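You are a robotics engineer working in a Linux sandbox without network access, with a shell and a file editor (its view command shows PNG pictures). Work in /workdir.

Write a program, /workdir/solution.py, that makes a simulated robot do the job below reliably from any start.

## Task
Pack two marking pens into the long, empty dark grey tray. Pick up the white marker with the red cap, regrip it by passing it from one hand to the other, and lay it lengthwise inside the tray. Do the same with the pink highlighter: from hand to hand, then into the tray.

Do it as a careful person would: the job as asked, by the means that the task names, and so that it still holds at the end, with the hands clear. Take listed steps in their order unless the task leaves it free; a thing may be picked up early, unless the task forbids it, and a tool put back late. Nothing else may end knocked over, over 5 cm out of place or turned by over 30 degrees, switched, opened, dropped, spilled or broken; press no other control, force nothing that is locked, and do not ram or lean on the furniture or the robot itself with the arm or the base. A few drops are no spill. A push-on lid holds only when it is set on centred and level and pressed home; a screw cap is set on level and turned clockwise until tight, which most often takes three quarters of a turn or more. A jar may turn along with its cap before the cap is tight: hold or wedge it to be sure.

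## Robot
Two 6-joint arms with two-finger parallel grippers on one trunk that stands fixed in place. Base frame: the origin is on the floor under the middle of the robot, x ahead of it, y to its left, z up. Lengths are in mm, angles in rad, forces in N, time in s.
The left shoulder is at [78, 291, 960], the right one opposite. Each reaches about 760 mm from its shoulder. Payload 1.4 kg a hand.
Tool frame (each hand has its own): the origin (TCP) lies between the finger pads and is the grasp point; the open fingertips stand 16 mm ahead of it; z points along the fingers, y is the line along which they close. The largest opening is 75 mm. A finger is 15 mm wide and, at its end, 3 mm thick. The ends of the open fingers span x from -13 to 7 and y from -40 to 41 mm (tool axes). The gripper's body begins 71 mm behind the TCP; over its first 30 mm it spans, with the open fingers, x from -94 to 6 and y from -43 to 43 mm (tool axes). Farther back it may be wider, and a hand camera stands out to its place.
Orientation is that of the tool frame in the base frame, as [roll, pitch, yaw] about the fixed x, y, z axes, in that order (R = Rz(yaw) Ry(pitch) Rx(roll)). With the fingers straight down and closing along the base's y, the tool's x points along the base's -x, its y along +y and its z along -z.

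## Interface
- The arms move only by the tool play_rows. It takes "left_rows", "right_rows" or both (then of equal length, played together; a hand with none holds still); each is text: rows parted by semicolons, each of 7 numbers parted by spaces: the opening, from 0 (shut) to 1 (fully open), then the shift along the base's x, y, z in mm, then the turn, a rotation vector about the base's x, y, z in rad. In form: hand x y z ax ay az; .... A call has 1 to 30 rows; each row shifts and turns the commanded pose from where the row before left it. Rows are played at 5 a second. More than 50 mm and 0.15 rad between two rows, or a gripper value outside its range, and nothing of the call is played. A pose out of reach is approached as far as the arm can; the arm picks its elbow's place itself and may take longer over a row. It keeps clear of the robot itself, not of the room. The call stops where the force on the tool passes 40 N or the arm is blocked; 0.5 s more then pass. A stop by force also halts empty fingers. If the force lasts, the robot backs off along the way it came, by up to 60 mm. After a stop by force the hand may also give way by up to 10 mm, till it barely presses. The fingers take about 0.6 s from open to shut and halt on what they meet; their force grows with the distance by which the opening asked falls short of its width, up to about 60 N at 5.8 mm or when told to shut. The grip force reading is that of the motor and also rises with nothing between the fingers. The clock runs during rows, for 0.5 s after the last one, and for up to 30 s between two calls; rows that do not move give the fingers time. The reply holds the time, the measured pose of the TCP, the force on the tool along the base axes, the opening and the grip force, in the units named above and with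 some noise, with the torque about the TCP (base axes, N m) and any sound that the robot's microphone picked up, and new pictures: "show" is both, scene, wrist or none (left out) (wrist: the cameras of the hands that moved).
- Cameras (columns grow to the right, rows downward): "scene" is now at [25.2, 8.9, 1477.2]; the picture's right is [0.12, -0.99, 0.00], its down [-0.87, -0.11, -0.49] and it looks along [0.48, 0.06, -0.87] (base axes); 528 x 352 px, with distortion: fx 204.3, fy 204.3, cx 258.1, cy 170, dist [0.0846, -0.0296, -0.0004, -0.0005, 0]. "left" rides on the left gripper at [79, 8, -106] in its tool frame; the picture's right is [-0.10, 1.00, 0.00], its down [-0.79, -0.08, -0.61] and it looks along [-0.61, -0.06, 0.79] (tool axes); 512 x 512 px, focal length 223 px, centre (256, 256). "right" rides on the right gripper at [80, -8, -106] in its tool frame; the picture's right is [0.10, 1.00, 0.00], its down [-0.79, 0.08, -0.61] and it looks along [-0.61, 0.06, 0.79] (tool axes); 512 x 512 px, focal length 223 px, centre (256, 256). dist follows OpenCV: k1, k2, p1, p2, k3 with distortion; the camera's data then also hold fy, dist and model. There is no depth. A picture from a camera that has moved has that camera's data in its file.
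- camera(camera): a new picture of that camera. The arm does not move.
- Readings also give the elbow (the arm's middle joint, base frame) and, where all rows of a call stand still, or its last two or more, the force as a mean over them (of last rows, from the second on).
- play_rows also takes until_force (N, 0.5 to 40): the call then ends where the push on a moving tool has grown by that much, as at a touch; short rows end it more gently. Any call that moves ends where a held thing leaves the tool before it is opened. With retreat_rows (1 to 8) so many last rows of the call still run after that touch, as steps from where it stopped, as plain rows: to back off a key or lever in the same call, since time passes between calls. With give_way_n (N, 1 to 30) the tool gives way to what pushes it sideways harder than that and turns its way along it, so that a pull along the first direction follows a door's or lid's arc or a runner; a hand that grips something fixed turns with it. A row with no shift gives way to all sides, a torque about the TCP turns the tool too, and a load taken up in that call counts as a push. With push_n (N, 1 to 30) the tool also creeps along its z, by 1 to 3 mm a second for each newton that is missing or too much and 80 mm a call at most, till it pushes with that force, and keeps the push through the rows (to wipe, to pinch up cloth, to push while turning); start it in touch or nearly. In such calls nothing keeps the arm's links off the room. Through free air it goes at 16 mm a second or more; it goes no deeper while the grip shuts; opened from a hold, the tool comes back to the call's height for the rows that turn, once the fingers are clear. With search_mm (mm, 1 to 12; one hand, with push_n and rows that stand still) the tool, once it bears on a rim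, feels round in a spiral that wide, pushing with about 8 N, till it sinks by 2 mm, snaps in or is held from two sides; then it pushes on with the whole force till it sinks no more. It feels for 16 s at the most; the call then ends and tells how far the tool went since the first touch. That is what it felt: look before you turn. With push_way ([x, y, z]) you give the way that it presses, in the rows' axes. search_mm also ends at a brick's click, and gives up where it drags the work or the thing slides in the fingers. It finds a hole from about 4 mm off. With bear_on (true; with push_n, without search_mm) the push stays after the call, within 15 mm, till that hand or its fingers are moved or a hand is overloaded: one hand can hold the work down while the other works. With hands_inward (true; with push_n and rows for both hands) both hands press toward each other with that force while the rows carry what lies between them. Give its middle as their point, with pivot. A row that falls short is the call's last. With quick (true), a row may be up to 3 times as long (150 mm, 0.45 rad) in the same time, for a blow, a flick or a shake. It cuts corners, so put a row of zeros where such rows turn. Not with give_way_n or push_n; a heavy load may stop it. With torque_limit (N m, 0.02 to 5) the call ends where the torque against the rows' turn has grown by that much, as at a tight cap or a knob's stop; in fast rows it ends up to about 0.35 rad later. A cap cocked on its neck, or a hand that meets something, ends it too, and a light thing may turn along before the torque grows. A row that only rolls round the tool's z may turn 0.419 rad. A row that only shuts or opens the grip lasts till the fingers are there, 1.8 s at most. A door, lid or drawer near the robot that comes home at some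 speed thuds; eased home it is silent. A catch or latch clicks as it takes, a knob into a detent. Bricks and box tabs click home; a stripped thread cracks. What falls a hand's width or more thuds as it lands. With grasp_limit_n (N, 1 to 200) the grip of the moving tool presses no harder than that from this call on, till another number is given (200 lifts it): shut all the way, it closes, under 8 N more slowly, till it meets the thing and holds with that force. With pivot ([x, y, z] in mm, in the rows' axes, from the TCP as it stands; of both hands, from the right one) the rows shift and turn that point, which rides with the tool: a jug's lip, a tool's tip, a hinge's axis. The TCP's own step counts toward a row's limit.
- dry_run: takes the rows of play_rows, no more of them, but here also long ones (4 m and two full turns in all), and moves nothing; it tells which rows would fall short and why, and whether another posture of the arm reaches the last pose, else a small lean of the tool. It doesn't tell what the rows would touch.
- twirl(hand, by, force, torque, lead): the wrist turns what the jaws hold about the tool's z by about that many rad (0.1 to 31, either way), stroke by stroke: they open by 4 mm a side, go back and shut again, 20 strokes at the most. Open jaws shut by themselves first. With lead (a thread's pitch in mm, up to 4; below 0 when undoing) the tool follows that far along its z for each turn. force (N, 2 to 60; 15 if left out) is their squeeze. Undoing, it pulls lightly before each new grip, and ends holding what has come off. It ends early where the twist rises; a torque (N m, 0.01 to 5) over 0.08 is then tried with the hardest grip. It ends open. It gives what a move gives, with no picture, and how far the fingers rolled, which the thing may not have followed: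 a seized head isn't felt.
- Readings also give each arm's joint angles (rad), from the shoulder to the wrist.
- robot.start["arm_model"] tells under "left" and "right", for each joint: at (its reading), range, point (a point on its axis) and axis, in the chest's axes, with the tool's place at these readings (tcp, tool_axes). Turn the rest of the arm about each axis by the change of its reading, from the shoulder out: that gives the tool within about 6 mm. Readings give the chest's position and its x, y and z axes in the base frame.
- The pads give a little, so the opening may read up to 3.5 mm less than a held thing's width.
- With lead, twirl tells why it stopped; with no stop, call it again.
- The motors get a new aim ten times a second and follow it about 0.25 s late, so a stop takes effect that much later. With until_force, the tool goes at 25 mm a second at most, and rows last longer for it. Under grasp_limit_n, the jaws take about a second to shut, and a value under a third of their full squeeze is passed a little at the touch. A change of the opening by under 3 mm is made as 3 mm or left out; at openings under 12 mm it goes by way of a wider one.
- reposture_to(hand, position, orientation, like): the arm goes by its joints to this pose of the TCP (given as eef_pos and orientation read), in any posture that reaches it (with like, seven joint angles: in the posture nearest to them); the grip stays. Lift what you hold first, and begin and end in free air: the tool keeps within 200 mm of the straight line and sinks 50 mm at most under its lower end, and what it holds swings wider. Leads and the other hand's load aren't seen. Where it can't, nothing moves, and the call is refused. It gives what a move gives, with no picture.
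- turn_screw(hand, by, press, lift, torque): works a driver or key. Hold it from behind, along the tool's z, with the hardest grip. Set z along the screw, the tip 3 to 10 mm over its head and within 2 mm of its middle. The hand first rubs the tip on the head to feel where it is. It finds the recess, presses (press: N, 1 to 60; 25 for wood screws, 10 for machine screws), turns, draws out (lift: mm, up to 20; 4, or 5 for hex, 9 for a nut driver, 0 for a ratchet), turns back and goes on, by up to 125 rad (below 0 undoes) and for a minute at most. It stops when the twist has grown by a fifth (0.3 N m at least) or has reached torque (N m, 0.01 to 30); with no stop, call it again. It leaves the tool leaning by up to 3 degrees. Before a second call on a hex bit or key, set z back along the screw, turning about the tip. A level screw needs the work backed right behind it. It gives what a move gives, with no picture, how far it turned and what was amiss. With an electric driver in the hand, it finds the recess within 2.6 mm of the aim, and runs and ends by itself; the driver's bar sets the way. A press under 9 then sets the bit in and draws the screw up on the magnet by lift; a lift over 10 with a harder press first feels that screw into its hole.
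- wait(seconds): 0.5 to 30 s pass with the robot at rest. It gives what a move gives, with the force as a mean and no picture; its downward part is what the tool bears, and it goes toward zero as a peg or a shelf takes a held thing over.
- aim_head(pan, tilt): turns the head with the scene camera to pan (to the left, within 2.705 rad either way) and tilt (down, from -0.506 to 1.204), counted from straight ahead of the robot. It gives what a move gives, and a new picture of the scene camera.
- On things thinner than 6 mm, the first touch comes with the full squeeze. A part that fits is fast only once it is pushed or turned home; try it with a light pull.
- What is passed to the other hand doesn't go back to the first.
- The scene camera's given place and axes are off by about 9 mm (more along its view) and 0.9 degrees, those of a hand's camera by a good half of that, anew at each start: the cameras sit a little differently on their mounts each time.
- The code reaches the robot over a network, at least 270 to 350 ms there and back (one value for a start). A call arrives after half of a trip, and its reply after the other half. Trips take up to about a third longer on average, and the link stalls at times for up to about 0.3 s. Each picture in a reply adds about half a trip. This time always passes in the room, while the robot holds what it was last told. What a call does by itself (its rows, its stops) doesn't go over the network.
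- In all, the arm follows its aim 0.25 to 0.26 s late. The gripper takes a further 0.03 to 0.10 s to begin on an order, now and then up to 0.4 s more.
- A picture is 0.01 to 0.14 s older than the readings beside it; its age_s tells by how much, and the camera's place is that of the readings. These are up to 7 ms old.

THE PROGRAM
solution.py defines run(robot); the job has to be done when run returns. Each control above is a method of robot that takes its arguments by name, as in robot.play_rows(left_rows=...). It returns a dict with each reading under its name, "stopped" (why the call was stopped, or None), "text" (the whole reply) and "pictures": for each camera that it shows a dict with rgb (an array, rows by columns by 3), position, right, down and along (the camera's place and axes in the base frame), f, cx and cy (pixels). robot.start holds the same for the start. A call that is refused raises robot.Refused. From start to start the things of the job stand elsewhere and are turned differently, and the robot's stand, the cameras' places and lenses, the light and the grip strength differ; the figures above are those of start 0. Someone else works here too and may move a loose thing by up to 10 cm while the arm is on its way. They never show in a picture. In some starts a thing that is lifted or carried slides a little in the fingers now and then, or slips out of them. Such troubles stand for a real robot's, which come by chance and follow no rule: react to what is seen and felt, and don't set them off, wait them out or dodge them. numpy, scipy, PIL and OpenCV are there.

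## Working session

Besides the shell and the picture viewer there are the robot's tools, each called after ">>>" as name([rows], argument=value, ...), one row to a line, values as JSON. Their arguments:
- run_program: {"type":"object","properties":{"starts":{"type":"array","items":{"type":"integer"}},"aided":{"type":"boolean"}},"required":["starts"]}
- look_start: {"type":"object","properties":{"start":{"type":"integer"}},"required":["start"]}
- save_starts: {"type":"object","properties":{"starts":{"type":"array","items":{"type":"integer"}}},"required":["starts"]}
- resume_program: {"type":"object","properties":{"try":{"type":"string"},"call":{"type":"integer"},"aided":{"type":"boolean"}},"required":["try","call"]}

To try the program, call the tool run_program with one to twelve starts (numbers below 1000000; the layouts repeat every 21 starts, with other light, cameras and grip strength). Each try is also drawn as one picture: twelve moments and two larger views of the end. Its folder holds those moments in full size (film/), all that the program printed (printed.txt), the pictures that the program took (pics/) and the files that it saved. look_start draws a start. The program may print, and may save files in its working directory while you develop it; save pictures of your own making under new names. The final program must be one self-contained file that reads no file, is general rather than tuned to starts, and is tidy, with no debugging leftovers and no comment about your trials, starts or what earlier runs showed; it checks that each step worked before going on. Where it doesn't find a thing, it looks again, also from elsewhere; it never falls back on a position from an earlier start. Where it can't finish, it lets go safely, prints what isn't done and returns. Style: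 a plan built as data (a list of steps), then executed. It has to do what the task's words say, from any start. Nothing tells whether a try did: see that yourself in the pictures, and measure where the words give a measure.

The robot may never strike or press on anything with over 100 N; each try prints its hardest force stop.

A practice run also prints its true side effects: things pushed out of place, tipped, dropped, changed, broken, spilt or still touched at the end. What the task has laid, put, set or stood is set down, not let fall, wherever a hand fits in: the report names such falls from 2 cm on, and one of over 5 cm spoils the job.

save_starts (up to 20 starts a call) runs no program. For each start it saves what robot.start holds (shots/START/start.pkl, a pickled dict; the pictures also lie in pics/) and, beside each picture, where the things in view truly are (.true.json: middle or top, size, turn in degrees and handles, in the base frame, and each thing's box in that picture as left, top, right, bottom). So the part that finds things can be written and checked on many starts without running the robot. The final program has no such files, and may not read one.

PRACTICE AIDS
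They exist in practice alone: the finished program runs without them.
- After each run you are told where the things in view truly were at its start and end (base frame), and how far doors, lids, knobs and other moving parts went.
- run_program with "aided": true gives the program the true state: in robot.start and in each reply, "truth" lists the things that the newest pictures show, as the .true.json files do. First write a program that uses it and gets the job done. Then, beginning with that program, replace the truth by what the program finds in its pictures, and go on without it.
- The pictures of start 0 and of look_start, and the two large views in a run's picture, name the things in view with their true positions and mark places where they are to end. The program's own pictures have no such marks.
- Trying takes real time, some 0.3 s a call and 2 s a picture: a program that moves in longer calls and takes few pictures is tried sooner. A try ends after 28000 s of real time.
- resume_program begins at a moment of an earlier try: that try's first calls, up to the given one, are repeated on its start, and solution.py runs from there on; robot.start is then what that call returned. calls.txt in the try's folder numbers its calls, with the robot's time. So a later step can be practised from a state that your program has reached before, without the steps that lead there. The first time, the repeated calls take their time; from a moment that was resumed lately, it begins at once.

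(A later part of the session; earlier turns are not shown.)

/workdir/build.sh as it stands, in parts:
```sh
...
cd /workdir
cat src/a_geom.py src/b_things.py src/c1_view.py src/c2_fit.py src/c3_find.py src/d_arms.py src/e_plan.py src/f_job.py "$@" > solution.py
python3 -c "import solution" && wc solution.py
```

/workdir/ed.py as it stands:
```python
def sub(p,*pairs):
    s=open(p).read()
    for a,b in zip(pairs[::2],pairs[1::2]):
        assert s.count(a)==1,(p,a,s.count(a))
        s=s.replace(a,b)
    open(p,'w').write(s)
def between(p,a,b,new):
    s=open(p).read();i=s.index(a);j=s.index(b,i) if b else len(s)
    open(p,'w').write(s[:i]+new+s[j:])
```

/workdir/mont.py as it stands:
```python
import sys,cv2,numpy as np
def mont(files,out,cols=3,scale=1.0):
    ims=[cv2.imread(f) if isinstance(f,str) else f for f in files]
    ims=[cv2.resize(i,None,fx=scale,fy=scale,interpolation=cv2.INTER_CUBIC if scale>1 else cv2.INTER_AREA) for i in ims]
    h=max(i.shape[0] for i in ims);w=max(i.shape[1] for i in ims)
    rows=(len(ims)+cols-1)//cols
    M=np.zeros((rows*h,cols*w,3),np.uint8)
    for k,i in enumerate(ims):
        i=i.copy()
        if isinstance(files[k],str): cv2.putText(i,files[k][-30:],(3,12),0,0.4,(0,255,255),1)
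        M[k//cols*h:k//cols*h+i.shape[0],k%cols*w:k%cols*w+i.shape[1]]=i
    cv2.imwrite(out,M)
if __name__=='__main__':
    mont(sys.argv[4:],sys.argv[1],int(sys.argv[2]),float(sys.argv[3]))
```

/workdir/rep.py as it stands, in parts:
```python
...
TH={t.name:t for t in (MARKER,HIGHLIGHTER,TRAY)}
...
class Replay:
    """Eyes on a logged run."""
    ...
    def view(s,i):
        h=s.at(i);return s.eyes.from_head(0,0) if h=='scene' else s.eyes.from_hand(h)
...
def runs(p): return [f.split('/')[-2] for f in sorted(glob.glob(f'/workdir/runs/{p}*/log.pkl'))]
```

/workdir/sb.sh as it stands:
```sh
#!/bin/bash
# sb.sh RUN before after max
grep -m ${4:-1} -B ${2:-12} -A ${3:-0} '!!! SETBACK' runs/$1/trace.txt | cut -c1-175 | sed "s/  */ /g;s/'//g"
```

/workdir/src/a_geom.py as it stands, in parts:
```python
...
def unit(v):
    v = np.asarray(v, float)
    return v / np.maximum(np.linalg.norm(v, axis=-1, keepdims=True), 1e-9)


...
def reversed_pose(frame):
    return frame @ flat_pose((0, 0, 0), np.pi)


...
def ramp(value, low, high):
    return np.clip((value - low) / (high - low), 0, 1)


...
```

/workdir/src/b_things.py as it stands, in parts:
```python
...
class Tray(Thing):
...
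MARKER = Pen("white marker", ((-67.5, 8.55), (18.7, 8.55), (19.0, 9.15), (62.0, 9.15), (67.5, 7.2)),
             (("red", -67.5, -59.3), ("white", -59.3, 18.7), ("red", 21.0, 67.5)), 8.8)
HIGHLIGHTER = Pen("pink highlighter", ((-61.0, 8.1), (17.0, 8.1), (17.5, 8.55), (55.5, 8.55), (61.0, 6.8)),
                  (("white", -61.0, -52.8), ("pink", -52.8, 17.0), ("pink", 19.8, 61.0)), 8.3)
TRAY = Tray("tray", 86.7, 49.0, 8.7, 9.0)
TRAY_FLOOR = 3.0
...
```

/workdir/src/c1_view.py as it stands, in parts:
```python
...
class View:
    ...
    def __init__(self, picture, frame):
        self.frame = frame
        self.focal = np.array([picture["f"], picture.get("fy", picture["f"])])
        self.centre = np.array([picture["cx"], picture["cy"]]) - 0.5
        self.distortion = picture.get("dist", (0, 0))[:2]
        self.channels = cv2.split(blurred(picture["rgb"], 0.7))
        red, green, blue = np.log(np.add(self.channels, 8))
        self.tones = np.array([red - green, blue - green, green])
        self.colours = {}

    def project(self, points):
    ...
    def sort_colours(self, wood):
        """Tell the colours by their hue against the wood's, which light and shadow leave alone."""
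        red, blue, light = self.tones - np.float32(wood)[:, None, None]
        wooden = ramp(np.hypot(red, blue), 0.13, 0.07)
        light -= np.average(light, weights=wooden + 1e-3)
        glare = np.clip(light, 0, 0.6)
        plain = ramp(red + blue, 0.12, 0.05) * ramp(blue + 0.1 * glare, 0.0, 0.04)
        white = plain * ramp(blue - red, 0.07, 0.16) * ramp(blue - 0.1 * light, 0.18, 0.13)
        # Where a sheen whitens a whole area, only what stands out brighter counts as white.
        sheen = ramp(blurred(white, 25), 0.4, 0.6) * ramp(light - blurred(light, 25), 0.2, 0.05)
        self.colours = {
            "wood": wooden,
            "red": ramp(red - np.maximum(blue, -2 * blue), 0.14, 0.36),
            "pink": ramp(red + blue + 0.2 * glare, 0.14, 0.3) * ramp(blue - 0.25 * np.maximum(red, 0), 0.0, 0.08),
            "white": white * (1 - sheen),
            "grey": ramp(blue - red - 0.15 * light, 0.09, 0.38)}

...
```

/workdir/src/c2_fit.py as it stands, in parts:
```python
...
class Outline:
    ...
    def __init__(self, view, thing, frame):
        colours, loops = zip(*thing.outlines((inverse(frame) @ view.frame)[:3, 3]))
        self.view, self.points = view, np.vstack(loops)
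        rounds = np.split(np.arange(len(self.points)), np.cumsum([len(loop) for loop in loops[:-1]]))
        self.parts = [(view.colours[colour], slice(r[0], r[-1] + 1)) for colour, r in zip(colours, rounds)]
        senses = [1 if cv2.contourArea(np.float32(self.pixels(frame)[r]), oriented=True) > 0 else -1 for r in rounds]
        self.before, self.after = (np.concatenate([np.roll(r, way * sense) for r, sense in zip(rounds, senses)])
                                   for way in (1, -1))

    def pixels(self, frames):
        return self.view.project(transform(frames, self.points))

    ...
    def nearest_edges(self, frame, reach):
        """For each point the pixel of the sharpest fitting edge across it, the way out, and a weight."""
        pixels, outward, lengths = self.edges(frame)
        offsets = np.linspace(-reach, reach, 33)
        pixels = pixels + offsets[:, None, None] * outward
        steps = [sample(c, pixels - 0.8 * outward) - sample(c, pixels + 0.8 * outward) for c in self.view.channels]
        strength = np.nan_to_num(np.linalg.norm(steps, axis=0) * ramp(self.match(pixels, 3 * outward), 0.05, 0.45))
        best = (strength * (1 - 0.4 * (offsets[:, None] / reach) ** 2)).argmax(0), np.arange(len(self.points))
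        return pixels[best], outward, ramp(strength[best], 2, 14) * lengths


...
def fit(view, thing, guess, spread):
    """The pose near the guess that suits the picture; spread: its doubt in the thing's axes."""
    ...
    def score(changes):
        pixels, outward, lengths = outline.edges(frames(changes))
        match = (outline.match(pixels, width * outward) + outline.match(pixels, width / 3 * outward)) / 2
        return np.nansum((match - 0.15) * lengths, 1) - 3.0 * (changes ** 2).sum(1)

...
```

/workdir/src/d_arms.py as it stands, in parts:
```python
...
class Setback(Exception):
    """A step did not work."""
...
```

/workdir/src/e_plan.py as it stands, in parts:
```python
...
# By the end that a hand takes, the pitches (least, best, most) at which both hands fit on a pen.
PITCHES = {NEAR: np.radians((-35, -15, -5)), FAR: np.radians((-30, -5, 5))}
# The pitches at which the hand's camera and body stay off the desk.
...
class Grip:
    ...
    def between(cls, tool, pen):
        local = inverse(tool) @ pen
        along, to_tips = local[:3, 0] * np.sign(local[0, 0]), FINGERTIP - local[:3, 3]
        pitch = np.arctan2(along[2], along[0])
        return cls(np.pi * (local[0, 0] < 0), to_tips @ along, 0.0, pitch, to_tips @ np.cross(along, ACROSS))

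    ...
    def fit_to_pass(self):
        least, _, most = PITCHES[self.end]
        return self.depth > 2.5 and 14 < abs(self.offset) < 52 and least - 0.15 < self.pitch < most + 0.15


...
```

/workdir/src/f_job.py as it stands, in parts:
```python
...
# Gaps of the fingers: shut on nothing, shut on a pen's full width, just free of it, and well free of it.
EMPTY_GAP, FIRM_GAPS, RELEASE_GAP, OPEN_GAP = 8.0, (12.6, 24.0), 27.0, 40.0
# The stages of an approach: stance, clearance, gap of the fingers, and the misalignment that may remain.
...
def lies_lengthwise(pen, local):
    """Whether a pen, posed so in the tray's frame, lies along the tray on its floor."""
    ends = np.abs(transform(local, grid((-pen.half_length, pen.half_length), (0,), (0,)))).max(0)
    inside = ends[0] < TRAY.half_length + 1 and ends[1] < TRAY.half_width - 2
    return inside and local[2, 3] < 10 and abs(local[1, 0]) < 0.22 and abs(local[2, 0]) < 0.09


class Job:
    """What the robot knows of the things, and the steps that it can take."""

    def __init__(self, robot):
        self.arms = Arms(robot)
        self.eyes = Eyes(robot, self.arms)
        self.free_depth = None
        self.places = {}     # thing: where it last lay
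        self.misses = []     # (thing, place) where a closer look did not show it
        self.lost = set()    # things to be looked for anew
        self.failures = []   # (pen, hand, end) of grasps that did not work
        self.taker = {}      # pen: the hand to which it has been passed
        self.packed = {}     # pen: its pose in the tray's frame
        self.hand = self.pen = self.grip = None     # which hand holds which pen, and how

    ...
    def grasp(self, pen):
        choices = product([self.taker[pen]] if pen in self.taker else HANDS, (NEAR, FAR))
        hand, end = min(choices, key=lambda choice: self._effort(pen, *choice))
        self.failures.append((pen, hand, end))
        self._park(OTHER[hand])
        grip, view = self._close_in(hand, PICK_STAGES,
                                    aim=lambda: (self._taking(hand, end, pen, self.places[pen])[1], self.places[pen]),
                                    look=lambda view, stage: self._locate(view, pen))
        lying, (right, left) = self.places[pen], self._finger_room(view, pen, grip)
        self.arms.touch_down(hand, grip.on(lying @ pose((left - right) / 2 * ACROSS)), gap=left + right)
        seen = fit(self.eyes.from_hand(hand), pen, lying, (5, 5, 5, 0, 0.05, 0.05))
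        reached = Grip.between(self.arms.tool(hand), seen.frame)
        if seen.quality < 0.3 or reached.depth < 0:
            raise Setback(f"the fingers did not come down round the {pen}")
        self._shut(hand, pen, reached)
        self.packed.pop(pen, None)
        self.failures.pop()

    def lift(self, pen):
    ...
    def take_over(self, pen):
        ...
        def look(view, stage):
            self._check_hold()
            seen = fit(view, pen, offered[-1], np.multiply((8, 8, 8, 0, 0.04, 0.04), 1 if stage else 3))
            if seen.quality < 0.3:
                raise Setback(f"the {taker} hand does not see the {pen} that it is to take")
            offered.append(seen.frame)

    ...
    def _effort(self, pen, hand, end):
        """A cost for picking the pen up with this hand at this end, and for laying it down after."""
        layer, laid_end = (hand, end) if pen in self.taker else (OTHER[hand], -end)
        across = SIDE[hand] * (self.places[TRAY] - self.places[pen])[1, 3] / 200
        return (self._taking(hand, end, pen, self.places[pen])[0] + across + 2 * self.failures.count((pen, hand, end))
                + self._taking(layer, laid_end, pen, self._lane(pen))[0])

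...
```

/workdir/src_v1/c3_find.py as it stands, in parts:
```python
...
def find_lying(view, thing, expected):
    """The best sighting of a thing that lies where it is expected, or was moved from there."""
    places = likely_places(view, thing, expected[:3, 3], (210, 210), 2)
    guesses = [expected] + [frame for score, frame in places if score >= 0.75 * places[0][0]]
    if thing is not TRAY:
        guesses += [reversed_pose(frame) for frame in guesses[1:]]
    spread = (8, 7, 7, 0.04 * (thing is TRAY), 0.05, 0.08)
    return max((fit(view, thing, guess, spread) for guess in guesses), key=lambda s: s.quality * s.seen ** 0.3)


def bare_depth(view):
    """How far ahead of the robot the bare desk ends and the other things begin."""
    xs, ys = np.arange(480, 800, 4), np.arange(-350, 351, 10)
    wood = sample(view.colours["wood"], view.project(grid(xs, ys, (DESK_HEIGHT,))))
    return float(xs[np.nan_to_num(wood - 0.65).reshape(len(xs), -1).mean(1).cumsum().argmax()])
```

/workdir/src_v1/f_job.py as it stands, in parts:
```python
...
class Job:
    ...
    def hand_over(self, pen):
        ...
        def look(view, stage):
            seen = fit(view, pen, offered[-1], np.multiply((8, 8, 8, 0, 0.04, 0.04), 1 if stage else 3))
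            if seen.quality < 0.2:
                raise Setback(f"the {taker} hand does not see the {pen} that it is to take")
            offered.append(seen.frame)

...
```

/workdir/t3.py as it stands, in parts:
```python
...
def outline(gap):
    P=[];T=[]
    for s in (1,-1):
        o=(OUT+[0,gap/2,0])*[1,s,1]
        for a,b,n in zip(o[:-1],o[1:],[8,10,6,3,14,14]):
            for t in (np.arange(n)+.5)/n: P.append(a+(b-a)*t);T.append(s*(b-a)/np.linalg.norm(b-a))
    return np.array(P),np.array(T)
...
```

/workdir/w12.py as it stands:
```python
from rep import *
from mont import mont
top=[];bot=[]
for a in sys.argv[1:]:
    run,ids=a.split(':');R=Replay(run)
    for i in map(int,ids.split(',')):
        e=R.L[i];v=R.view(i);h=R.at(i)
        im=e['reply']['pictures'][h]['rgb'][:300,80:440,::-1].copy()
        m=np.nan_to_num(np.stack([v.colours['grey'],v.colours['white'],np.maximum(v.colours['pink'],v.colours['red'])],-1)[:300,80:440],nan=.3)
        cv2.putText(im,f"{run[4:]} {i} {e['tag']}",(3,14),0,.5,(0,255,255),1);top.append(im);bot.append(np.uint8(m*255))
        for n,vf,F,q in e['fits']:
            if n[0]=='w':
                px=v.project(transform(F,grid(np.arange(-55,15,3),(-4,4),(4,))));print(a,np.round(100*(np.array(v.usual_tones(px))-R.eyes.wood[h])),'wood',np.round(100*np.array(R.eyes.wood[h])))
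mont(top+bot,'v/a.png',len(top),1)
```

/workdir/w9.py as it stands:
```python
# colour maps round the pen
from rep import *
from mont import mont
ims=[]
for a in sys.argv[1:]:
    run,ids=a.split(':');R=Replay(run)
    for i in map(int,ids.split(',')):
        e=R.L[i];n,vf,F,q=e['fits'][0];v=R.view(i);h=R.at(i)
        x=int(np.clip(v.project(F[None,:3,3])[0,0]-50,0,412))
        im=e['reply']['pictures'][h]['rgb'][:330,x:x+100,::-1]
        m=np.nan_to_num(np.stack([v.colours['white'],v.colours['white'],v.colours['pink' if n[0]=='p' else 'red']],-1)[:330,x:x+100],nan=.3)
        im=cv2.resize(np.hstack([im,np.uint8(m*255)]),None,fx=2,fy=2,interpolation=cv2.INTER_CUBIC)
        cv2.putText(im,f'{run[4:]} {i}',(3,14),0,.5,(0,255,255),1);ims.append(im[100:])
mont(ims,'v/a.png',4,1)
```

```bash
cd /workdir && python3 - <<'E'
from ed import *
sub('src/c2_fit.py','''                                   for way in (1, -1))
''','''                                   for way in (1, -1))
        # Edges across a thing tell its distance better than its sides, which a clip or blur may widen.
        self.trust = np.where(np.abs(unit(self.points[self.after] - self.points[self.before])[:, 0]) < 0.5, 2.0, 0.75)
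''','ramp(strength[best], 2, 14) * lengths','ramp(strength[best], 2, 14) * lengths * self.trust',
'(match - 0.15) * lengths, 1)','(match - 0.15) * lengths * outline.trust, 1)')
p='src/f_job.py'
between(p,'    inside = ends[0]','class Job','''    to_rim = min(TRAY.half_length - ends[0], TRAY.half_width - 3 - ends[1])
    on_rim = to_rim < 6 and (local[2, 3] > 13 or abs(local[2, 0]) > 0.08)
    return to_rim > -1 and not on_rim and abs(local[1, 0]) < 0.22 and abs(local[2, 0]) < 0.14


''')
sub(p,'''        self.failures = []   # (pen, hand, end) of grasps that did not work
''','''        self.tried = []      # (pen, hand, end) of each grasp so far
''','self.failures.append','self.tried.append','        self.failures.pop()\n','','2 * self.failures.count','self.tried.count',
'reached.depth < 0:','reached.depth < -pen.half_height / 2:',
'''            if seen.quality < 0.3:
                raise Setback(f"the {taker}''','''            if seen.quality < 0.2:
                raise Setback(f"the {taker}''',
'OPEN_GAP = 8.0, (12.6, 24.0), 27.0, 40.0','OPEN_GAP = 8.0, (12.6, 24.0), 27.0, 36.0')
sub('src/e_plan.py','self.depth > 2.5','self.depth > -1','NEAR: np.radians((-35, -15, -5))','NEAR: np.radians((-30, -15, -5))')
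E
./build.sh src/dbg.py; python3 w2.py | sed 's/meet[^|]*//g' | sed -n '1p;16p'; grep -h -A2 -E '^[0-9]+ [0-9.]+ (grasp|pick_up) .*gap (39|40)' runs/01[01]_*/trace.txt | grep ' fit ' | awk '{printf "%s ",$NF}'
```

```text
 1157  5969 54303 solution.py
 0 672 tray [553.  31.] | [ 588. -122.] r  1 pick  0.4 [ 41  -5 -25] put  0.9 [-31   0 -30] | [600. 225.] l  1 pick  0.3 [ 20   0 -30] put  2.8 [149 -15   5] 
15 672 tray [581. -50.] | [ 565. -249.] r -1 pick  0.4 [ 67  -5 -10] put  3.2 [ -8 -15 -30] | [495.  76.] l -1 pick  0.2 [-42   0 -15] put  0.3 [ -8   5 -25] 
0.4 -0.5 -1.2 2.0 -1.0 -0.2 1.8 2.7 -0.0 -0.8 -1.6 -1.6 -0.2 3.7 0.4 0.3 1.2 -0.7 -1.2 -1.3 1.4 -3.0 -3.1 -1.0 0.9 -1.7 0.3 0.8 -2.3 0.2 -2.0 -1.8 -2.3 -0.4 2.3 -1.7 -0.7 1.9 -0.3 0.0 3.4 -1.4 -1.6 -0.7 0.5 2.5 -1.8 -0.4 -3.6 0.3 0.4 -0.8 -0.6 1.1 3.0 1.6 -1.2 -0.9 0.6 -2.8 -2.1 -3.3 -2.3 
```

>>> run_program(starts=[50,51,52,53,54,55,56,57,58,59,60,49], aided=true)

```text
start 50: the program ran to its end; ended at 198 s after 74 calls; force stops 0; side effects: none; picture: runs/012_start50/film.png
truly, at the start (base frame, mm): marker pen middle [519.0, -321.0, 759.0], turned -60.0 degrees; craft stick tray middle [478.0, -4.0, 759.0], turned -115.0 degrees; highlighter middle [477.0, 162.0, 758.0], turned 11.0 degrees; test button middle [666.0, -35.0, 771.0], slid to -0.0 (shut 0.0, open 2.0); kitchen scale tare button middle [624.0, -612.0, 769.0], slid to -0.0 (shut 0.0, open 2.0); battery tester middle [675.0, -35.0, 767.0], turned -90.0 degrees; target box middle [733.0, 180.0, 851.0], turned -90.0 degrees
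truly, at the end (base frame, mm): marker pen middle [443.0, 14.0, 763.0], turned 64.0 degrees; craft stick tray middle [477.0, 1.0, 759.0], turned -115.0 degrees; highlighter middle [491.0, -9.0, 762.0], turned 64.0 degrees; adapter cord middle [605.0, 534.0, 752.0]; sponge middle [675.0, -395.0, 766.0]; 9 volt adapter middle [672.0, 345.0, 776.0], turned -90.0 degrees
truly, parts that move: test button slides from 0 (shut) to 2 (open) mm: -0 at the start, -0 to -0 on the way, -0 at the end; kitchen scale tare button slides from 0 (shut) to 2 (open) mm: -0 at the start, -0 to -0 on the way, -0 at the end; top drawer unit drawer slides from 0 (shut) to 455 (open) mm: 0 at the start, 0 to 0 on the way, 0 at the end
Both pens were passed from hand to hand and lie lengthwise in the tray.

start 51: the program ran to its end; ended at 201 s after 74 calls; force stops 0; side effects: none; picture: runs/012_start51/film.png
truly, at the start (base frame, mm): marker pen middle [525.0, -185.0, 759.0], turned -64.0 degrees; craft stick tray middle [545.0, 28.0, 759.0], turned 159.0 degrees; highlighter middle [587.0, 219.0, 758.0], turned -178.0 degrees
truly, at the end (base frame, mm): marker pen middle [550.0, 9.0, 763.0], turned -22.0 degrees; craft stick tray middle [565.0, 35.0, 759.0], turned 158.0 degrees; highlighter middle [580.0, 48.0, 762.0], turned 158.0 degrees; adapter cord middle [655.0, 584.0, 752.0]; kitchen scale tare button middle [674.0, -562.0, 769.0], slid to -0.0 (shut 0.0, open 2.0)
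truly, parts that move: kitchen scale tare button slides from 0 (shut) to 2 (open) mm: -0 at the start, -0 to -0 on the way, -0 at the end; test button slides from 0 (shut) to 2 (open) mm: -0 at the start, -0 to -0 on the way, -0 at the end; top drawer unit drawer slides from 0 (shut) to 455 (open) mm: 0 at the start, 0 to 0 on the way, 0 at the end
Both pens were passed from hand to hand and lie lengthwise in the tray.

start 52: the program ran to its end; ended at 226 s after 83 calls; force stops 0; side effects: none; picture: runs/012_start52/film.png
truly, at the start (base frame, mm): marker pen middle [428.0, -199.0, 759.0], turned -108.0 degrees; craft stick tray middle [527.0, -11.0, 759.0], turned 69.0 degrees; highlighter middle [511.0, 326.0, 758.0], turned 141.0 degrees
truly, at the end (base frame, mm): marker pen middle [514.0, -5.0, 764.0], turned -111.0 degrees; craft stick tray middle [531.0, -14.0, 759.0], turned 69.0 degrees; highlighter middle [558.0, -10.0, 762.0], turned -110.0 degrees; adapter cord middle [655.0, 584.0, 752.0]
truly, parts that move: kitchen scale tare button slides from 0 (shut) to 2 (open) mm: -0 at the start, -0 to -0 on the way, -0 at the end; top drawer unit drawer slides from 0 (shut) to 455 (open) mm: 0 at the start, 0 to 0 on the way, 0 at the end; test button slides from 0 (shut) to 2 (open) mm: -0 at the start, -0 to -0 on the way, -0 at the end
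Both pens were passed from hand to hand and lie lengthwise in the tray.

start 53: the program ran to its end; ended at 201 s after 74 calls; force stops 0; side effects: none; picture: runs/012_start53/film.png
truly, at the start (base frame, mm): marker pen middle [505.0, -106.0, 759.0], turned 147.0 degrees; craft stick tray middle [541.0, 52.0, 759.0], turned 76.0 degrees; highlighter middle [545.0, 310.0, 758.0], turned -5.0 degrees; test button middle [666.0, 15.0, 771.0], slid to -0.0 (shut 0.0, open 2.0)
truly, at the end (base frame, mm): marker pen middle [523.0, 65.0, 764.0], turned -104.0 degrees; craft stick tray middle [541.0, 58.0, 759.0], turned 77.0 degrees; highlighter middle [571.0, 59.0, 762.0], turned 76.0 degrees; adapter cord middle [605.0, 584.0, 752.0]; 9 volt adapter middle [672.0, 395.0, 776.0], turned -90.0 degrees; sponge middle [675.0, -345.0, 766.0]
truly, parts that move: test button slides from 0 (shut) to 2 (open) mm: -0 at the start, -0 to -0 on the way, -0 at the end; tester needle turns from 0 (shut) to 84 (open) degrees: 0 at the start, 0 to 0 on the way, 0 at the end
Both pens were passed from hand to hand and lie lengthwise in the tray.

start 54: the program ran to its end; ended at 207 s after 78 calls; force stops 0; side effects: none; picture: runs/012_start54/film.png
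truly, at the start (base frame, mm): marker pen middle [452.0, -258.0, 759.0], turned -43.0 degrees; craft stick tray middle [540.0, -57.0, 759.0], turned 84.0 degrees; highlighter middle [566.0, 155.0, 758.0], turned -169.0 degrees; rechargeable AA battery middle [710.0, -180.0, 761.0], turned 0.0 degrees; rechargeable AA battery middle [710.0, -200.0, 761.0], turned 0.0 degrees; AA battery middle [710.0, -220.0, 761.0], turned 0.0 degrees; AA battery middle [710.0, -240.0, 761.0], turned 0.0 degrees; battery tray middle [710.0, -230.0, 760.0], turned -90.0 degrees; AA battery middle [710.0, -260.0, 761.0], turned 0.0 degrees; test button middle [716.0, -85.0, 771.0], slid to -0.0 (shut 0.0, open 2.0); AA battery middle [710.0, -280.0, 761.0], turned 0.0 degrees; battery tester middle [725.0, -85.0, 767.0], turned -90.0 degrees
truly, at the end (base frame, mm): marker pen middle [524.0, -51.0, 762.0], turned -101.0 degrees; craft stick tray middle [540.0, -54.0, 759.0], turned 84.0 degrees; highlighter middle [567.0, -58.0, 762.0], turned -96.0 degrees; adapter cord middle [655.0, 484.0, 752.0]
truly, parts that move: test button slides from 0 (shut) to 2 (open) mm: -0 at the start, -0 to -0 on the way, -0 at the end; kitchen scale tare button slides from 0 (shut) to 2 (open) mm: -0 at the start, -0 to -0 on the way, -0 at the end; top drawer unit drawer slides from 0 (shut) to 455 (open) mm: 0 at the start, 0 to 0 on the way, 0 at the end; tester needle turns from 0 (shut) to 84 (open) degrees: 0 at the start, 0 to 0 on the way, 0 at the end
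Both pens were passed from hand to hand and lie lengthwise in the tray.

start 55: the program ran to its end; ended at 217 s after 79 calls; force stops 0; side effects: none; picture: runs/012_start55/film.png
truly, at the start (base frame, mm): marker pen middle [485.0, -226.0, 759.0], turned 41.0 degrees; craft stick tray middle [466.0, -54.0, 759.0], turned 92.0 degrees; highlighter middle [466.0, 133.0, 758.0], turned 160.0 degrees; test button middle [666.0, -85.0, 771.0], slid to -0.0 (shut 0.0, open 2.0); target box middle [733.0, 130.0, 851.0], turned -90.0 degrees; 9 volt adapter middle [672.0, 295.0, 776.0], turned -90.0 degrees
truly, at the end (base frame, mm): marker pen middle [447.0, -55.0, 762.0], turned -93.0 degrees; craft stick tray middle [472.0, -56.0, 759.0], turned 93.0 degrees; highlighter middle [492.0, -52.0, 762.0], turned 86.0 degrees; adapter cord middle [605.0, 484.0, 752.0]; sponge middle [675.0, -445.0, 766.0]; kitchen scale tare button middle [624.0, -662.0, 769.0], slid to -0.0 (shut 0.0, open 2.0)
truly, parts that move: test button slides from 0 (shut) to 2 (open) mm: -0 at the start, -0 to -0 on the way, -0 at the end; kitchen scale tare button slides from 0 (shut) to 2 (open) mm: -0 at the start, -0 to -0 on the way, -0 at the end; tester needle turns from 0 (shut) to 84 (open) degrees: 0 at the start, 0 to 0 on the way, 0 at the end
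Both pens were passed from hand to hand and lie lengthwise in the tray.

start 56: the program ran to its end; ended at 215 s after 79 calls; force stops 0; side effects: none; picture: runs/012_start56/film.png
truly, at the start (base frame, mm): marker pen middle [614.0, -196.0, 759.0], turned -71.0 degrees; craft stick tray middle [508.0, 1.0, 759.0], turned 79.0 degrees; highlighter middle [432.0, 261.0, 758.0], turned -15.0 degrees
truly, at the end (base frame, mm): marker pen middle [475.0, 11.0, 763.0], turned 78.0 degrees; craft stick tray middle [506.0, 4.0, 759.0], turned 78.0 degrees; highlighter middle [527.0, 2.0, 762.0], turned 80.0 degrees; adapter cord middle [655.0, 534.0, 752.0]
truly, parts that move: test button slides from 0 (shut) to 2 (open) mm: -0 at the start, -0 to -0 on the way, -0 at the end; tester needle turns from 0 (shut) to 84 (open) degrees: 0 at the start, 0 to 0 on the way, 0 at the end
Both pens were passed from hand to hand and lie lengthwise in the tray.

start 57: the program ran to its end; ended at 207 s after 75 calls; force stops 0; side effects: none; picture: runs/012_start57/film.png
truly, at the start (base frame, mm): marker pen middle [565.0, -249.0, 759.0], turned -113.0 degrees; craft stick tray middle [581.0, -50.0, 759.0], turned 172.0 degrees; highlighter middle [495.0, 76.0, 758.0], turned -42.0 degrees
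truly, at the end (base frame, mm): marker pen middle [583.0, -90.0, 763.0], turned 172.0 degrees; craft stick tray middle [591.0, -54.0, 759.0], turned 172.0 degrees; highlighter middle [598.0, -32.0, 762.0], turned -9.0 degrees
truly, parts that move: test button slides from 0 (shut) to 2 (open) mm: -0 at the start, -0 to -0 on the way, -0 at the end; top drawer unit drawer slides from 0 (shut) to 455 (open) mm: 0 at the start, 0 to 0 on the way, 0 at the end
Both pens were passed from hand to hand and lie lengthwise in the tray.

start 58: the program ran to its end; ended at 1111 s after 324 calls; force stops 0; side effects: none; picture: runs/012_start58/film.png
truly, at the start (base frame, mm): marker pen middle [576.0, -203.0, 759.0], turned 134.0 degrees; craft stick tray middle [514.0, -34.0, 759.0], turned 82.0 degrees; highlighter middle [581.0, 191.0, 758.0], turned -157.0 degrees
truly, at the end (base frame, mm): marker pen middle [481.0, -36.0, 762.0], turned 83.0 degrees; craft stick tray middle [510.0, -35.0, 759.0], turned 82.0 degrees; highlighter middle [533.0, -42.0, 762.0], turned -99.0 degrees; adapter cord middle [655.0, 534.0, 752.0]
truly, parts that move: test button slides from 0 (shut) to 2 (open) mm: -0 at the start, -0 to -0 on the way, -0 at the end; top drawer unit drawer slides from 0 (shut) to 455 (open) mm: 0 at the start, 0 to 0 on the way, 0 at the end; kitchen scale tare button slides from 0 (shut) to 2 (open) mm: -0 at the start, -0 to -0 on the way, -0 at the end
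Setback: the pink highlighter does not lie lengthwise in the tray
Setback: the pink highlighter is not seen where it was
Setback: the pink highlighter is not seen where it was
Setback: the pink highlighter is not seen where it was
Setback: the pink highlighter is not seen where it was
Setback: the pink highlighter is not seen where it was
Setback: the pink highlighter is not seen where it was
Setback: the pink highlighter is not seen where it was
Setback: the pink highlighter is not seen where it was
Setback: the pink highlighter is not seen where it was
Setback: the pink highlighter is nowhere to be seen
Setback: the pink highlighter is nowhere to be seen
Setback: the pink highlighter is not seen where it was
Setback: the pink highlighter is nowhere to be seen
Setback: the pink highlighter is nowhere to be seen
Setback: the pink highlighter is nowhere to be seen
Setback: the pink highlighter is nowhere to be seen
Setback: the pink highlighter is nowhere to be seen
Not done: find (pink highlighter); grasp (pink highlighter); lift (pink highlighter); take over (pink highlighter); free first hand (pink highlighter); lay in tray (pink highlighter); release (pink highlighter); inspect (pink highlighter); withdraw (left); withdraw (right)

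start 59: the program ran to its end; ended at 240 s after 88 calls; force stops 0; side effects: none; picture: runs/012_start59/film.png
truly, at the start (base frame, mm): marker pen middle [440.0, -194.0, 759.0], turned 60.0 degrees; craft stick tray middle [503.0, -5.0, 759.0], turned -99.0 degrees; highlighter middle [585.0, 193.0, 758.0], turned -84.0 degrees; rechargeable AA battery middle [660.0, -150.0, 761.0], turned 0.0 degrees; AA battery middle [660.0, -170.0, 761.0], turned 0.0 degrees; rechargeable AA battery middle [660.0, -130.0, 761.0], turned 0.0 degrees; AA battery middle [660.0, -190.0, 761.0], turned 0.0 degrees; test button middle [666.0, -35.0, 771.0], slid to -0.0 (shut 0.0, open 2.0); AA battery middle [660.0, -210.0, 761.0], turned 0.0 degrees; battery tray middle [660.0, -180.0, 760.0], turned -90.0 degrees; AA battery middle [660.0, -230.0, 761.0], turned 0.0 degrees
truly, at the end (base frame, mm): marker pen middle [477.0, -3.0, 762.0], turned -98.0 degrees; craft stick tray middle [501.0, -3.0, 759.0], turned -99.0 degrees; highlighter middle [523.0, -4.0, 762.0], turned 81.0 degrees; adapter cord middle [605.0, 534.0, 752.0]; sponge middle [675.0, -395.0, 766.0]; 9 volt adapter middle [672.0, 345.0, 776.0], turned -90.0 degrees
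truly, parts that move: test button slides from 0 (shut) to 2 (open) mm: -0 at the start, -0 to -0 on the way, -0 at the end; kitchen scale tare button slides from 0 (shut) to 2 (open) mm: -0 at the start, -0 to -0 on the way, -0 at the end; top drawer unit drawer slides from 0 (shut) to 455 (open) mm: 0 at the start, 0 to 0 on the way, 0 at the end; tester needle turns from 0 (shut) to 84 (open) degrees: 0 at the start, 0 to 0 on the way, 0 at the end
Setback: stopped in row 7 (right hand): the held thing left the tool; the commanded pose is now the measured one
Both pens were passed from hand to hand and lie lengthwise in the tray.

start 60: the program ran to its end; ended at 247 s after 89 calls; force stops 0; side effects: none; picture: runs/012_start60/film.png
truly, at the start (base frame, mm): marker pen middle [564.0, -260.0, 759.0], turned -99.0 degrees; craft stick tray middle [511.0, -51.0, 759.0], turned 85.0 degrees; highlighter middle [479.0, 226.0, 758.0], turned -11.0 degrees; test button middle [666.0, -35.0, 771.0], slid to -0.0 (shut 0.0, open 2.0); battery tester middle [675.0, -35.0, 767.0], turned -90.0 degrees; target box middle [733.0, 180.0, 851.0], turned -90.0 degrees
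truly, at the end (base frame, mm): marker pen middle [494.0, -53.0, 762.0], turned 86.0 degrees; craft stick tray middle [513.0, -52.0, 759.0], turned 85.0 degrees; highlighter middle [546.0, -53.0, 762.0], turned 84.0 degrees; adapter cord middle [605.0, 534.0, 752.0]; sponge middle [675.0, -395.0, 766.0]; 9 volt adapter middle [672.0, 345.0, 776.0], turned -90.0 degrees
truly, parts that move: test button slides from 0 (shut) to 2 (open) mm: -0 at the start, -0 to -0 on the way, -0 at the end; top drawer unit drawer slides from 0 (shut) to 455 (open) mm: 0 at the start, 0 to 0 on the way, 0 at the end; tester needle turns from 0 (shut) to 84 (open) degrees: 0 at the start, 0 to 0 on the way, 0 at the end
Setback: stopped in row 7 (right hand): the held thing left the tool; the commanded pose is now the measured one
Both pens were passed from hand to hand and lie lengthwise in the tray.

start 49: the program ran to its end; ended at 212 s after 76 calls; force stops 0; side effects: none; picture: runs/012_start49/film.png
truly, at the start (base frame, mm): marker pen middle [527.0, -291.0, 759.0], turned -79.0 degrees; craft stick tray middle [491.0, -31.0, 759.0], turned -87.0 degrees; highlighter middle [615.0, 116.0, 758.0], turned -100.0 degrees
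truly, at the end (base frame, mm): marker pen middle [458.0, -32.0, 763.0], turned -88.0 degrees; craft stick tray middle [493.0, -35.0, 759.0], turned -88.0 degrees; highlighter middle [511.0, -28.0, 762.0], turned 93.0 degrees
truly, parts that move: kitchen scale tare button slides from 0 (shut) to 2 (open) mm: -0 at the start, -0 to -0 on the way, -0 at the end; top drawer unit drawer slides from 0 (shut) to 455 (open) mm: 0 at the start, 0 to 0 on the way, 0 at the end; test button slides from 0 (shut) to 2 (open) mm: -0 at the start, -0 to -0 on the way, -0 at the end
Both pens were passed from hand to hand and lie lengthwise in the tray.
```

```bash
cd /workdir && ./sb.sh 012_start58 26 22 1 | grep -v '\[mark'; n=$(grep -m1 -B12 SETBACK runs/012_start58/trace.txt | grep -E '^[0-9]' | tail -1 | cut -d' ' -f1); python3 w12.py 012_start58:$((n-2)),$n,$((n-8)),$((n-10)) | head -1
```

```text
 find white [496.6 -44.8 763.5] yaw 80 tilt -1 d [ 0.2 -2.1 -1.9] q 0.93 seen 0.97 | in tray [-4.9 15.5 4.8] yaw 0 tilt 1
68 182.8 lay_in_tray/_close_in r [537.2 -20.4 800.4] [ 80. -7. -19.] F [-11.3, -7.9, 0.2] gap 14.8 
69 183.8 lay_in_tray/_close_in r [537.2 -20.2 800. ] [ 80. -7. -19.] F [-5.3, -4.6, 0.1] gap 14.8 
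 fit pink [533.6 -47.2 796.8] yaw -100 tilt 1 d [ 0.1 -2.1 1.7] q 0.20 seen 0.66 | off -31 pitch -20 depth 11.1 y -0.8
 fit pink [536. -43.8 784.5] yaw -99 tilt -11 d [ 1.6 3.4 -0.2] q 0.22 seen 0.72 | off -27 pitch -8 depth 4.4 y -1.3
 fit pink [538.6 -35.5 775.3] yaw -98 tilt -18 d [2.6 9.9 1. ] q 0.24 seen 0.75 | off -21 pitch -1 depth -3.7 y -1.1
 fit pink [537.4 -48.6 769.7] yaw -90 tilt -60 d [-1.1 -9.3 5.6] q 0.18 seen 0.70 | off -29 pitch 42 depth 19.9 y -1.8
 fit tray [511.2 -43.3 761.9] yaw 80 tilt -0 d [-1.7 -0.4 2.6] q 0.77 seen 0.50 
 find white [495.3 -40.3 764.3] yaw 80 tilt -1 d [ 0.4 4.9 -1.9] q 0.88 seen 1.00 | in tray [ 0. 16. 2.9] yaw 1 tilt -1
70 189.0 lay_in_tray r [539.2 -21.1 770.6] [ 80. -7. -20.] F [-1.8, 0.1, 3.5] gap 14.8 
71 190.8 release/_let_go r [539.3 -21.3 771. ] [ 80. -7. -20.] F [3.3, 1.8, 2.6] gap 14.8 
72 192.3 release/_let_go r [540.4 -20.9 771.9] [ 80. -7. -20.] F [-1.4, 0.6, 1.7] gap 26.8 
73 194.7 release/_let_go/_rise r [539.7 -21.3 830.3] [ 80. -7. -20.] F [-0.4, -0.1, -1.6] gap 26.8 
74 197.3 inspect r [504.5 -55.5 886. ] [ 79. -2. -21.] F [5.3, 3.0, -0.1] gap 74.8 
75 198.3 inspect r [503.3 -55.7 885.9] [ 80. -1. -21.] F [4.8, 2.2, -0.4] gap 74.8 
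 find tray [512.2 -43.1 757.3] yaw 80 tilt -1 d [ 1.1 0.2 -1.4] q 0.82 seen 1.00 
 find pink [534.2 -50.6 772.7] yaw 78 tilt -5 d [-1.6 -3.3 12.9] q 0.17 seen 1.00 | in tray [ -3.8 -22.9 15.4] yaw -2 tilt -3
 find white [483.4 -43.1 761.9] yaw 80 tilt -1 d [-13.1 -2.9 1.6] q 0.91 seen 1.00 | in tray [-5.2 28.4 4.4] yaw 1 tilt 1
76 204.0 inspect r [511.9 -42. 849.8] [ 80. 1. -20.] F [-6.4, -3.8, -0.6] gap 74.8 
77 205.0 inspect r [512. -42. 849.8] [ 80. 0. -20.] F [-6.2, -3.4, -0.7] gap 74.8 
 find tray [508.6 -39.3 758. ] yaw 81 tilt -2 d [-3.6 3.8 -0.7] q 0.78 seen 0.93 
 find pink [532.3 -48.3 777.8] yaw 78 tilt -6 d [ 7.9 -6.4 17.3] q 0.19 seen 1.00 | in tray [ -5.6 -24.8 19.8] yaw -3 tilt -4
 find white [480.2 -39.7 763.4] yaw 81 tilt -1 d [ 0.4 -0.1 0.8] q 0.92 seen 1.00 | in tray [-5.2 28. 5.1] yaw 0 tilt 1
!!! SETBACK the pink highlighter does not lie lengthwise in the tray
78 214.1 find/_search_views/_park r [ 281.4 -449.2 949. ] [0. 0. 0.] F [-2.6, 2.2, -1.4] gap 74.8 
 places pink highlighter 0.51 [517.1 -37.4 758.3] yaw -105 tilt 0; 0.32 [491.2 -89.2 758.3] yaw 15 tilt 0; 0.30 [528.6 5.8 758.3] yaw -105 tilt 0; (151.0, 700)
80 223.7 grasp/_close_in r [516.4 -41.5 867.2] [ 75. 0. -20.] F [-7.2, -4.2, -1.3] gap 74.8 
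81 224.8 grasp/_close_in r [516.4 -41.4 867.2] [ 75. 0. -20.] F [-6.8, -3.6, -0.3] gap 74.8 
 find pink [516.1 -30.8 760.7] yaw -104 tilt 2 d [-1. 6.6 2.4] q 0.05 seen 1.00 | off 9 pitch -21 depth -91.1 y 2.8
!!! SETBACK the pink highlighter is not seen where it was
82 232.2 find/_search_views/_park r [ 280.4 -449.2 948.7] [0. 0. 0.] F [-2.7, 1.9, -0.4] gap 74.8 
 places pink highlighter 0.51 [517.1 -37.4 758.3] yaw -105 tilt 0; 0.30 [531.5 3. 758.3] yaw -112 tilt 0; 0.29 [511.3 -80.6 758.3] yaw 82 tilt 0; (151.0, 700)
 places pink highlighter 0.55 [517.1 -46. 758.3] yaw -98 tilt 0; 0.33 [508.5 -89.2 758.3] yaw 82 tilt 0; 0.31 [525.7 -2.8 758.3] yaw -105 tilt 0; (151.0, 700)
 places pink highlighter 0.52 [525.7 -28.7 758.3] yaw -105 tilt 0; 0.30 [517.1 -71.9 758.3] yaw 82 tilt 0; 0.28 [534.4 14.5 758.3] yaw -105 tilt 0; (151.0, 700)
86 245.3 find/_search_views l [371.6 440.4 904.7] [-0. 0. -0.] F [-4.6, -1.5, -1.0] gap 74.5 
87 246.3 find/_search_views l [371.7 440.4 904.7] [-0. 0. -0.] F [-3.8, -0.1, -1.3] gap 74.5 
 places pink highlighter 0.33 [511.3 659.8 758.3] yaw 38 tilt 0; 0.31 [496.9 547.5 758.3] yaw -135 tilt 0; 0.30 [491.2 305.5 758.3] yaw 128 tilt 0; (151.0, 700)
88 252.3 find/_search_views l [389.8 149.5 891.9] [ 0. -0. 0.] F [0.1, 0.8, -0.9] gap 74.5 
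89 253.3 find/_search_views l [389.8 149.5 891.8] [ 0. -0. 0.] F [-3.2, 2.2, 0.2] gap 74.5 
012_start58:75,77,69,67 [-30.  13.  57.] wood [ 30. -13. 500.]
```

View /workdir/v/a.png

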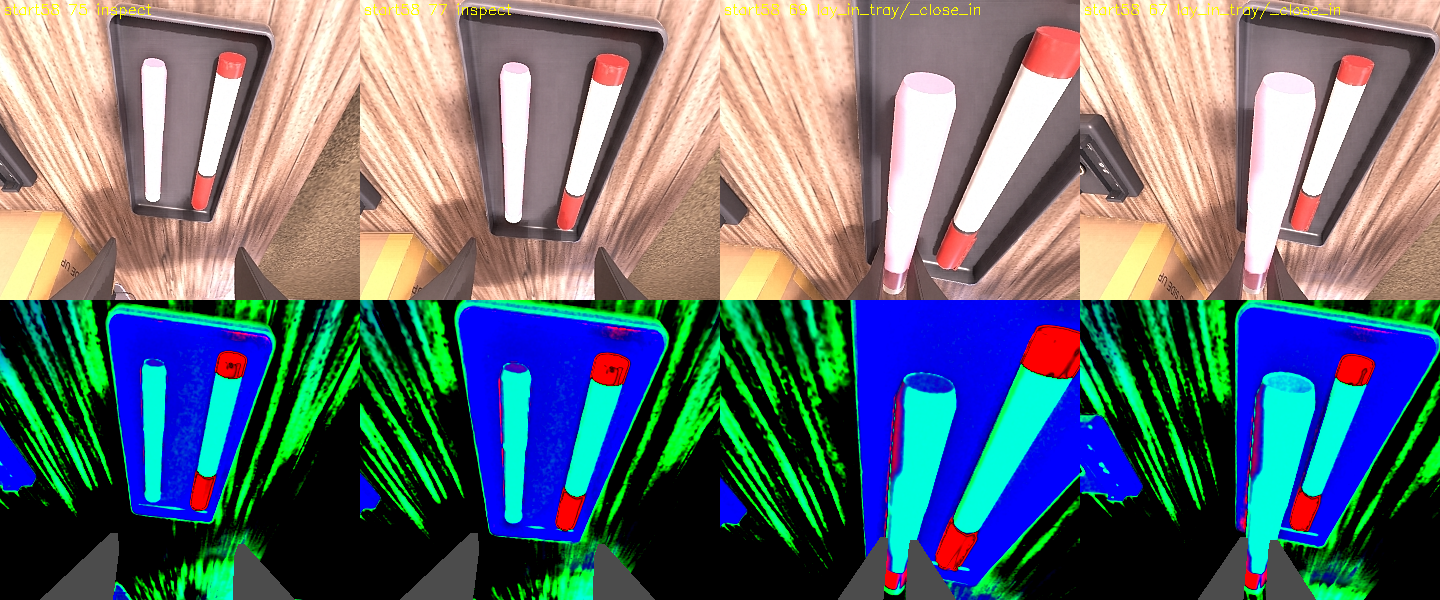

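```bash
cd /workdir && python3 - <<'E'
from ed import *
sub('src/c1_view.py','''        self.colours = {
''','''        pink = ramp(red + blue + 0.2 * glare, 0.14, 0.3) * ramp(blue - 0.25 * np.maximum(red, 0), 0.0, 0.08)
        # In strong light, pink burns out to white.
        burnt = ramp(np.minimum(self.channels[0], self.channels[2]) + 30 * ramp(blue, 0.13, 0.2), 232, 248)
        self.colours = {
''','''"pink": ramp(red + blue + 0.2 * glare, 0.14, 0.3) * ramp(blue - 0.25 * np.maximum(red, 0), 0.0, 0.08),''','''"pink": np.maximum(pink, 0.85 * burnt),''')
between('src/c3_find.py','    return max((fit(view','def bare_depth','''    best = max((fit(view, thing, guess, spread) for guess in guesses), key=lambda s: s.quality * s.seen ** 0.3)
    rivals = [pen for pen in PENS if thing not in (pen, TRAY)]
    mistaken = any(fit(view, rival, guess, spread).quality > best.quality
                   for rival in rivals for guess in (best.frame, reversed_pose(best.frame)))
    return replace(best, quality=0.0) if mistaken else best


''')
sub('src/b_things.py','TRAY = Tray(','PENS = (MARKER, HIGHLIGHTER)\nTRAY = Tray(')
E
cat > w15.py <<'E'
# refit weak fits from logs; report own and rival quality
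from rep import *
from multiprocessing import Pool
lim=float(sys.argv[1])
def job(run):
    R=Replay(run);out=[]
    for i,e in enumerate(R.L[:90]):
        if e.get('call')=='aim_head' or 'find' in e['tag']: continue
        for n in {f[0] for f in e['fits']}:
            fs=[f for f in e['fits'] if f[0]==n];n,vf,F,q=fs[0]
            if max(f[3] for f in fs)>lim: continue
            v=R.view(i);th=TH[n];sp=(8,7,7,.04*(th is TRAY),.05,.08);s=fit(v,th,F,sp)
            r=max([fit(v,p,g,sp).quality for p in PENS if th not in(p,TRAY) for g in(s.frame,reversed_pose(s.frame))],default=0)
            out.append('%s:%d %s %s %.2f>%.2f r%.2f'%(run,i,e['tag'][:5],n[0],q,s.quality,r))
    return out
with Pool(2) as P: print(' | '.join(sum(P.map(job,[r for p in sys.argv[2:] for r in runs(p)]),[])))
E
OMP_NUM_THREADS=1 python3 w15.py 0.55 011 012 | sed 's/_start/s/g'
```

```text
011s40:26 take_ w 0.53>0.54 r0.14 | 011s40:28 take_ w 0.29>0.30 r0.33 | 011s40:37 take_ w 0.51>0.51 r0.10 | 011s40:39 take_ w 0.34>0.29 r0.09 | 011s40:45 lay_i w 0.53>0.53 r0.44 | 011s41:28 take_ w 0.47>0.43 r0.15 | 011s41:68 lay_i p 0.52>0.54 r0.16 | 011s44:60 take_ p 0.47>0.42 r0.13 | 011s44:66 lay_i p 0.42>0.43 r0.14 | 011s44:68 lay_i p 0.34>0.37 r0.07 | 011s44:70 lay_i p 0.31>0.27 r0.15 | 011s45:33 take_ w 0.49>0.45 r0.16 | 011s46:64 take_ p 0.51>0.50 r0.11 | 011s48:28 take_ w 0.49>0.48 r0.16 | 011s9:57 take_ p 0.52>0.51 r0.14 | 011s9:59 take_ p 0.54>0.56 r0.12 | 011s9:61 take_ p 0.46>0.45 r0.09 | 011s9:67 lay_i p 0.39>0.51 r0.32 | 011s9:69 lay_i p 0.50>0.52 r0.21 | 011s9:71 lay_i p 0.50>0.52 r0.16 | 012s49:51 lift p 0.53>0.55 r0.17 | 012s51:47 grasp p 0.50>0.59 r0.19 | 012s51:59 take_ p 0.47>0.47 r0.17 | 012s51:65 lay_i p 0.48>0.47 r0.22 | 012s51:67 lay_i p 0.48>0.49 r0.14 | 012s52:64 take_ p 0.55>0.55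 r0.16 | 012s53:20 take_ w 0.54>0.55 r0.21 | 012s54:30 take_ w 0.50>0.50 r0.16 | 012s56:64 take_ p 0.53>0.49 r0.11 | 012s57:28 take_ w 0.42>0.42 r0.16 | 012s57:34 lay_i w 0.54>0.54 r0.23 | 012s57:46 grasp t 0.55>0.55 r0.00 | 012s58:21 take_ w 0.49>0.49 r0.21 | 012s58:47 grasp p 0.47>0.64 r0.20 | 012s58:49 grasp p 0.47>0.48 r0.04 | 012s58:52 lift p 0.48>0.51 r0.16 | 012s58:57 take_ p 0.51>0.72 r0.19 | 012s58:59 take_ p 0.52>0.69 r0.17 | 012s58:61 take_ p 0.48>0.57 r0.13 | 012s58:67 lay_i p 0.10>0.61 r0.35 | 012s58:69 lay_i p 0.20>0.67 r0.39 | 012s58:75 inspe p 0.17>0.64 r0.49 | 012s58:77 inspe p 0.19>0.61 r0.47 | 012s58:81 grasp p 0.05>0.67 r0.50
```

```bash
cd /workdir && sed -i 's/\.quality > best.quality$/.quality > best.quality + 0.08/' src/c3_find.py && sed -i 's/ims.append(im\[100:\])/ims.append(im[300:])/' w9.py && python3 w9.py 011_start40:28,39 011_start44:60,70 012_start58:49 012_start57:28 012_start51:65 011_start9:61
```

```text
(no output)
```

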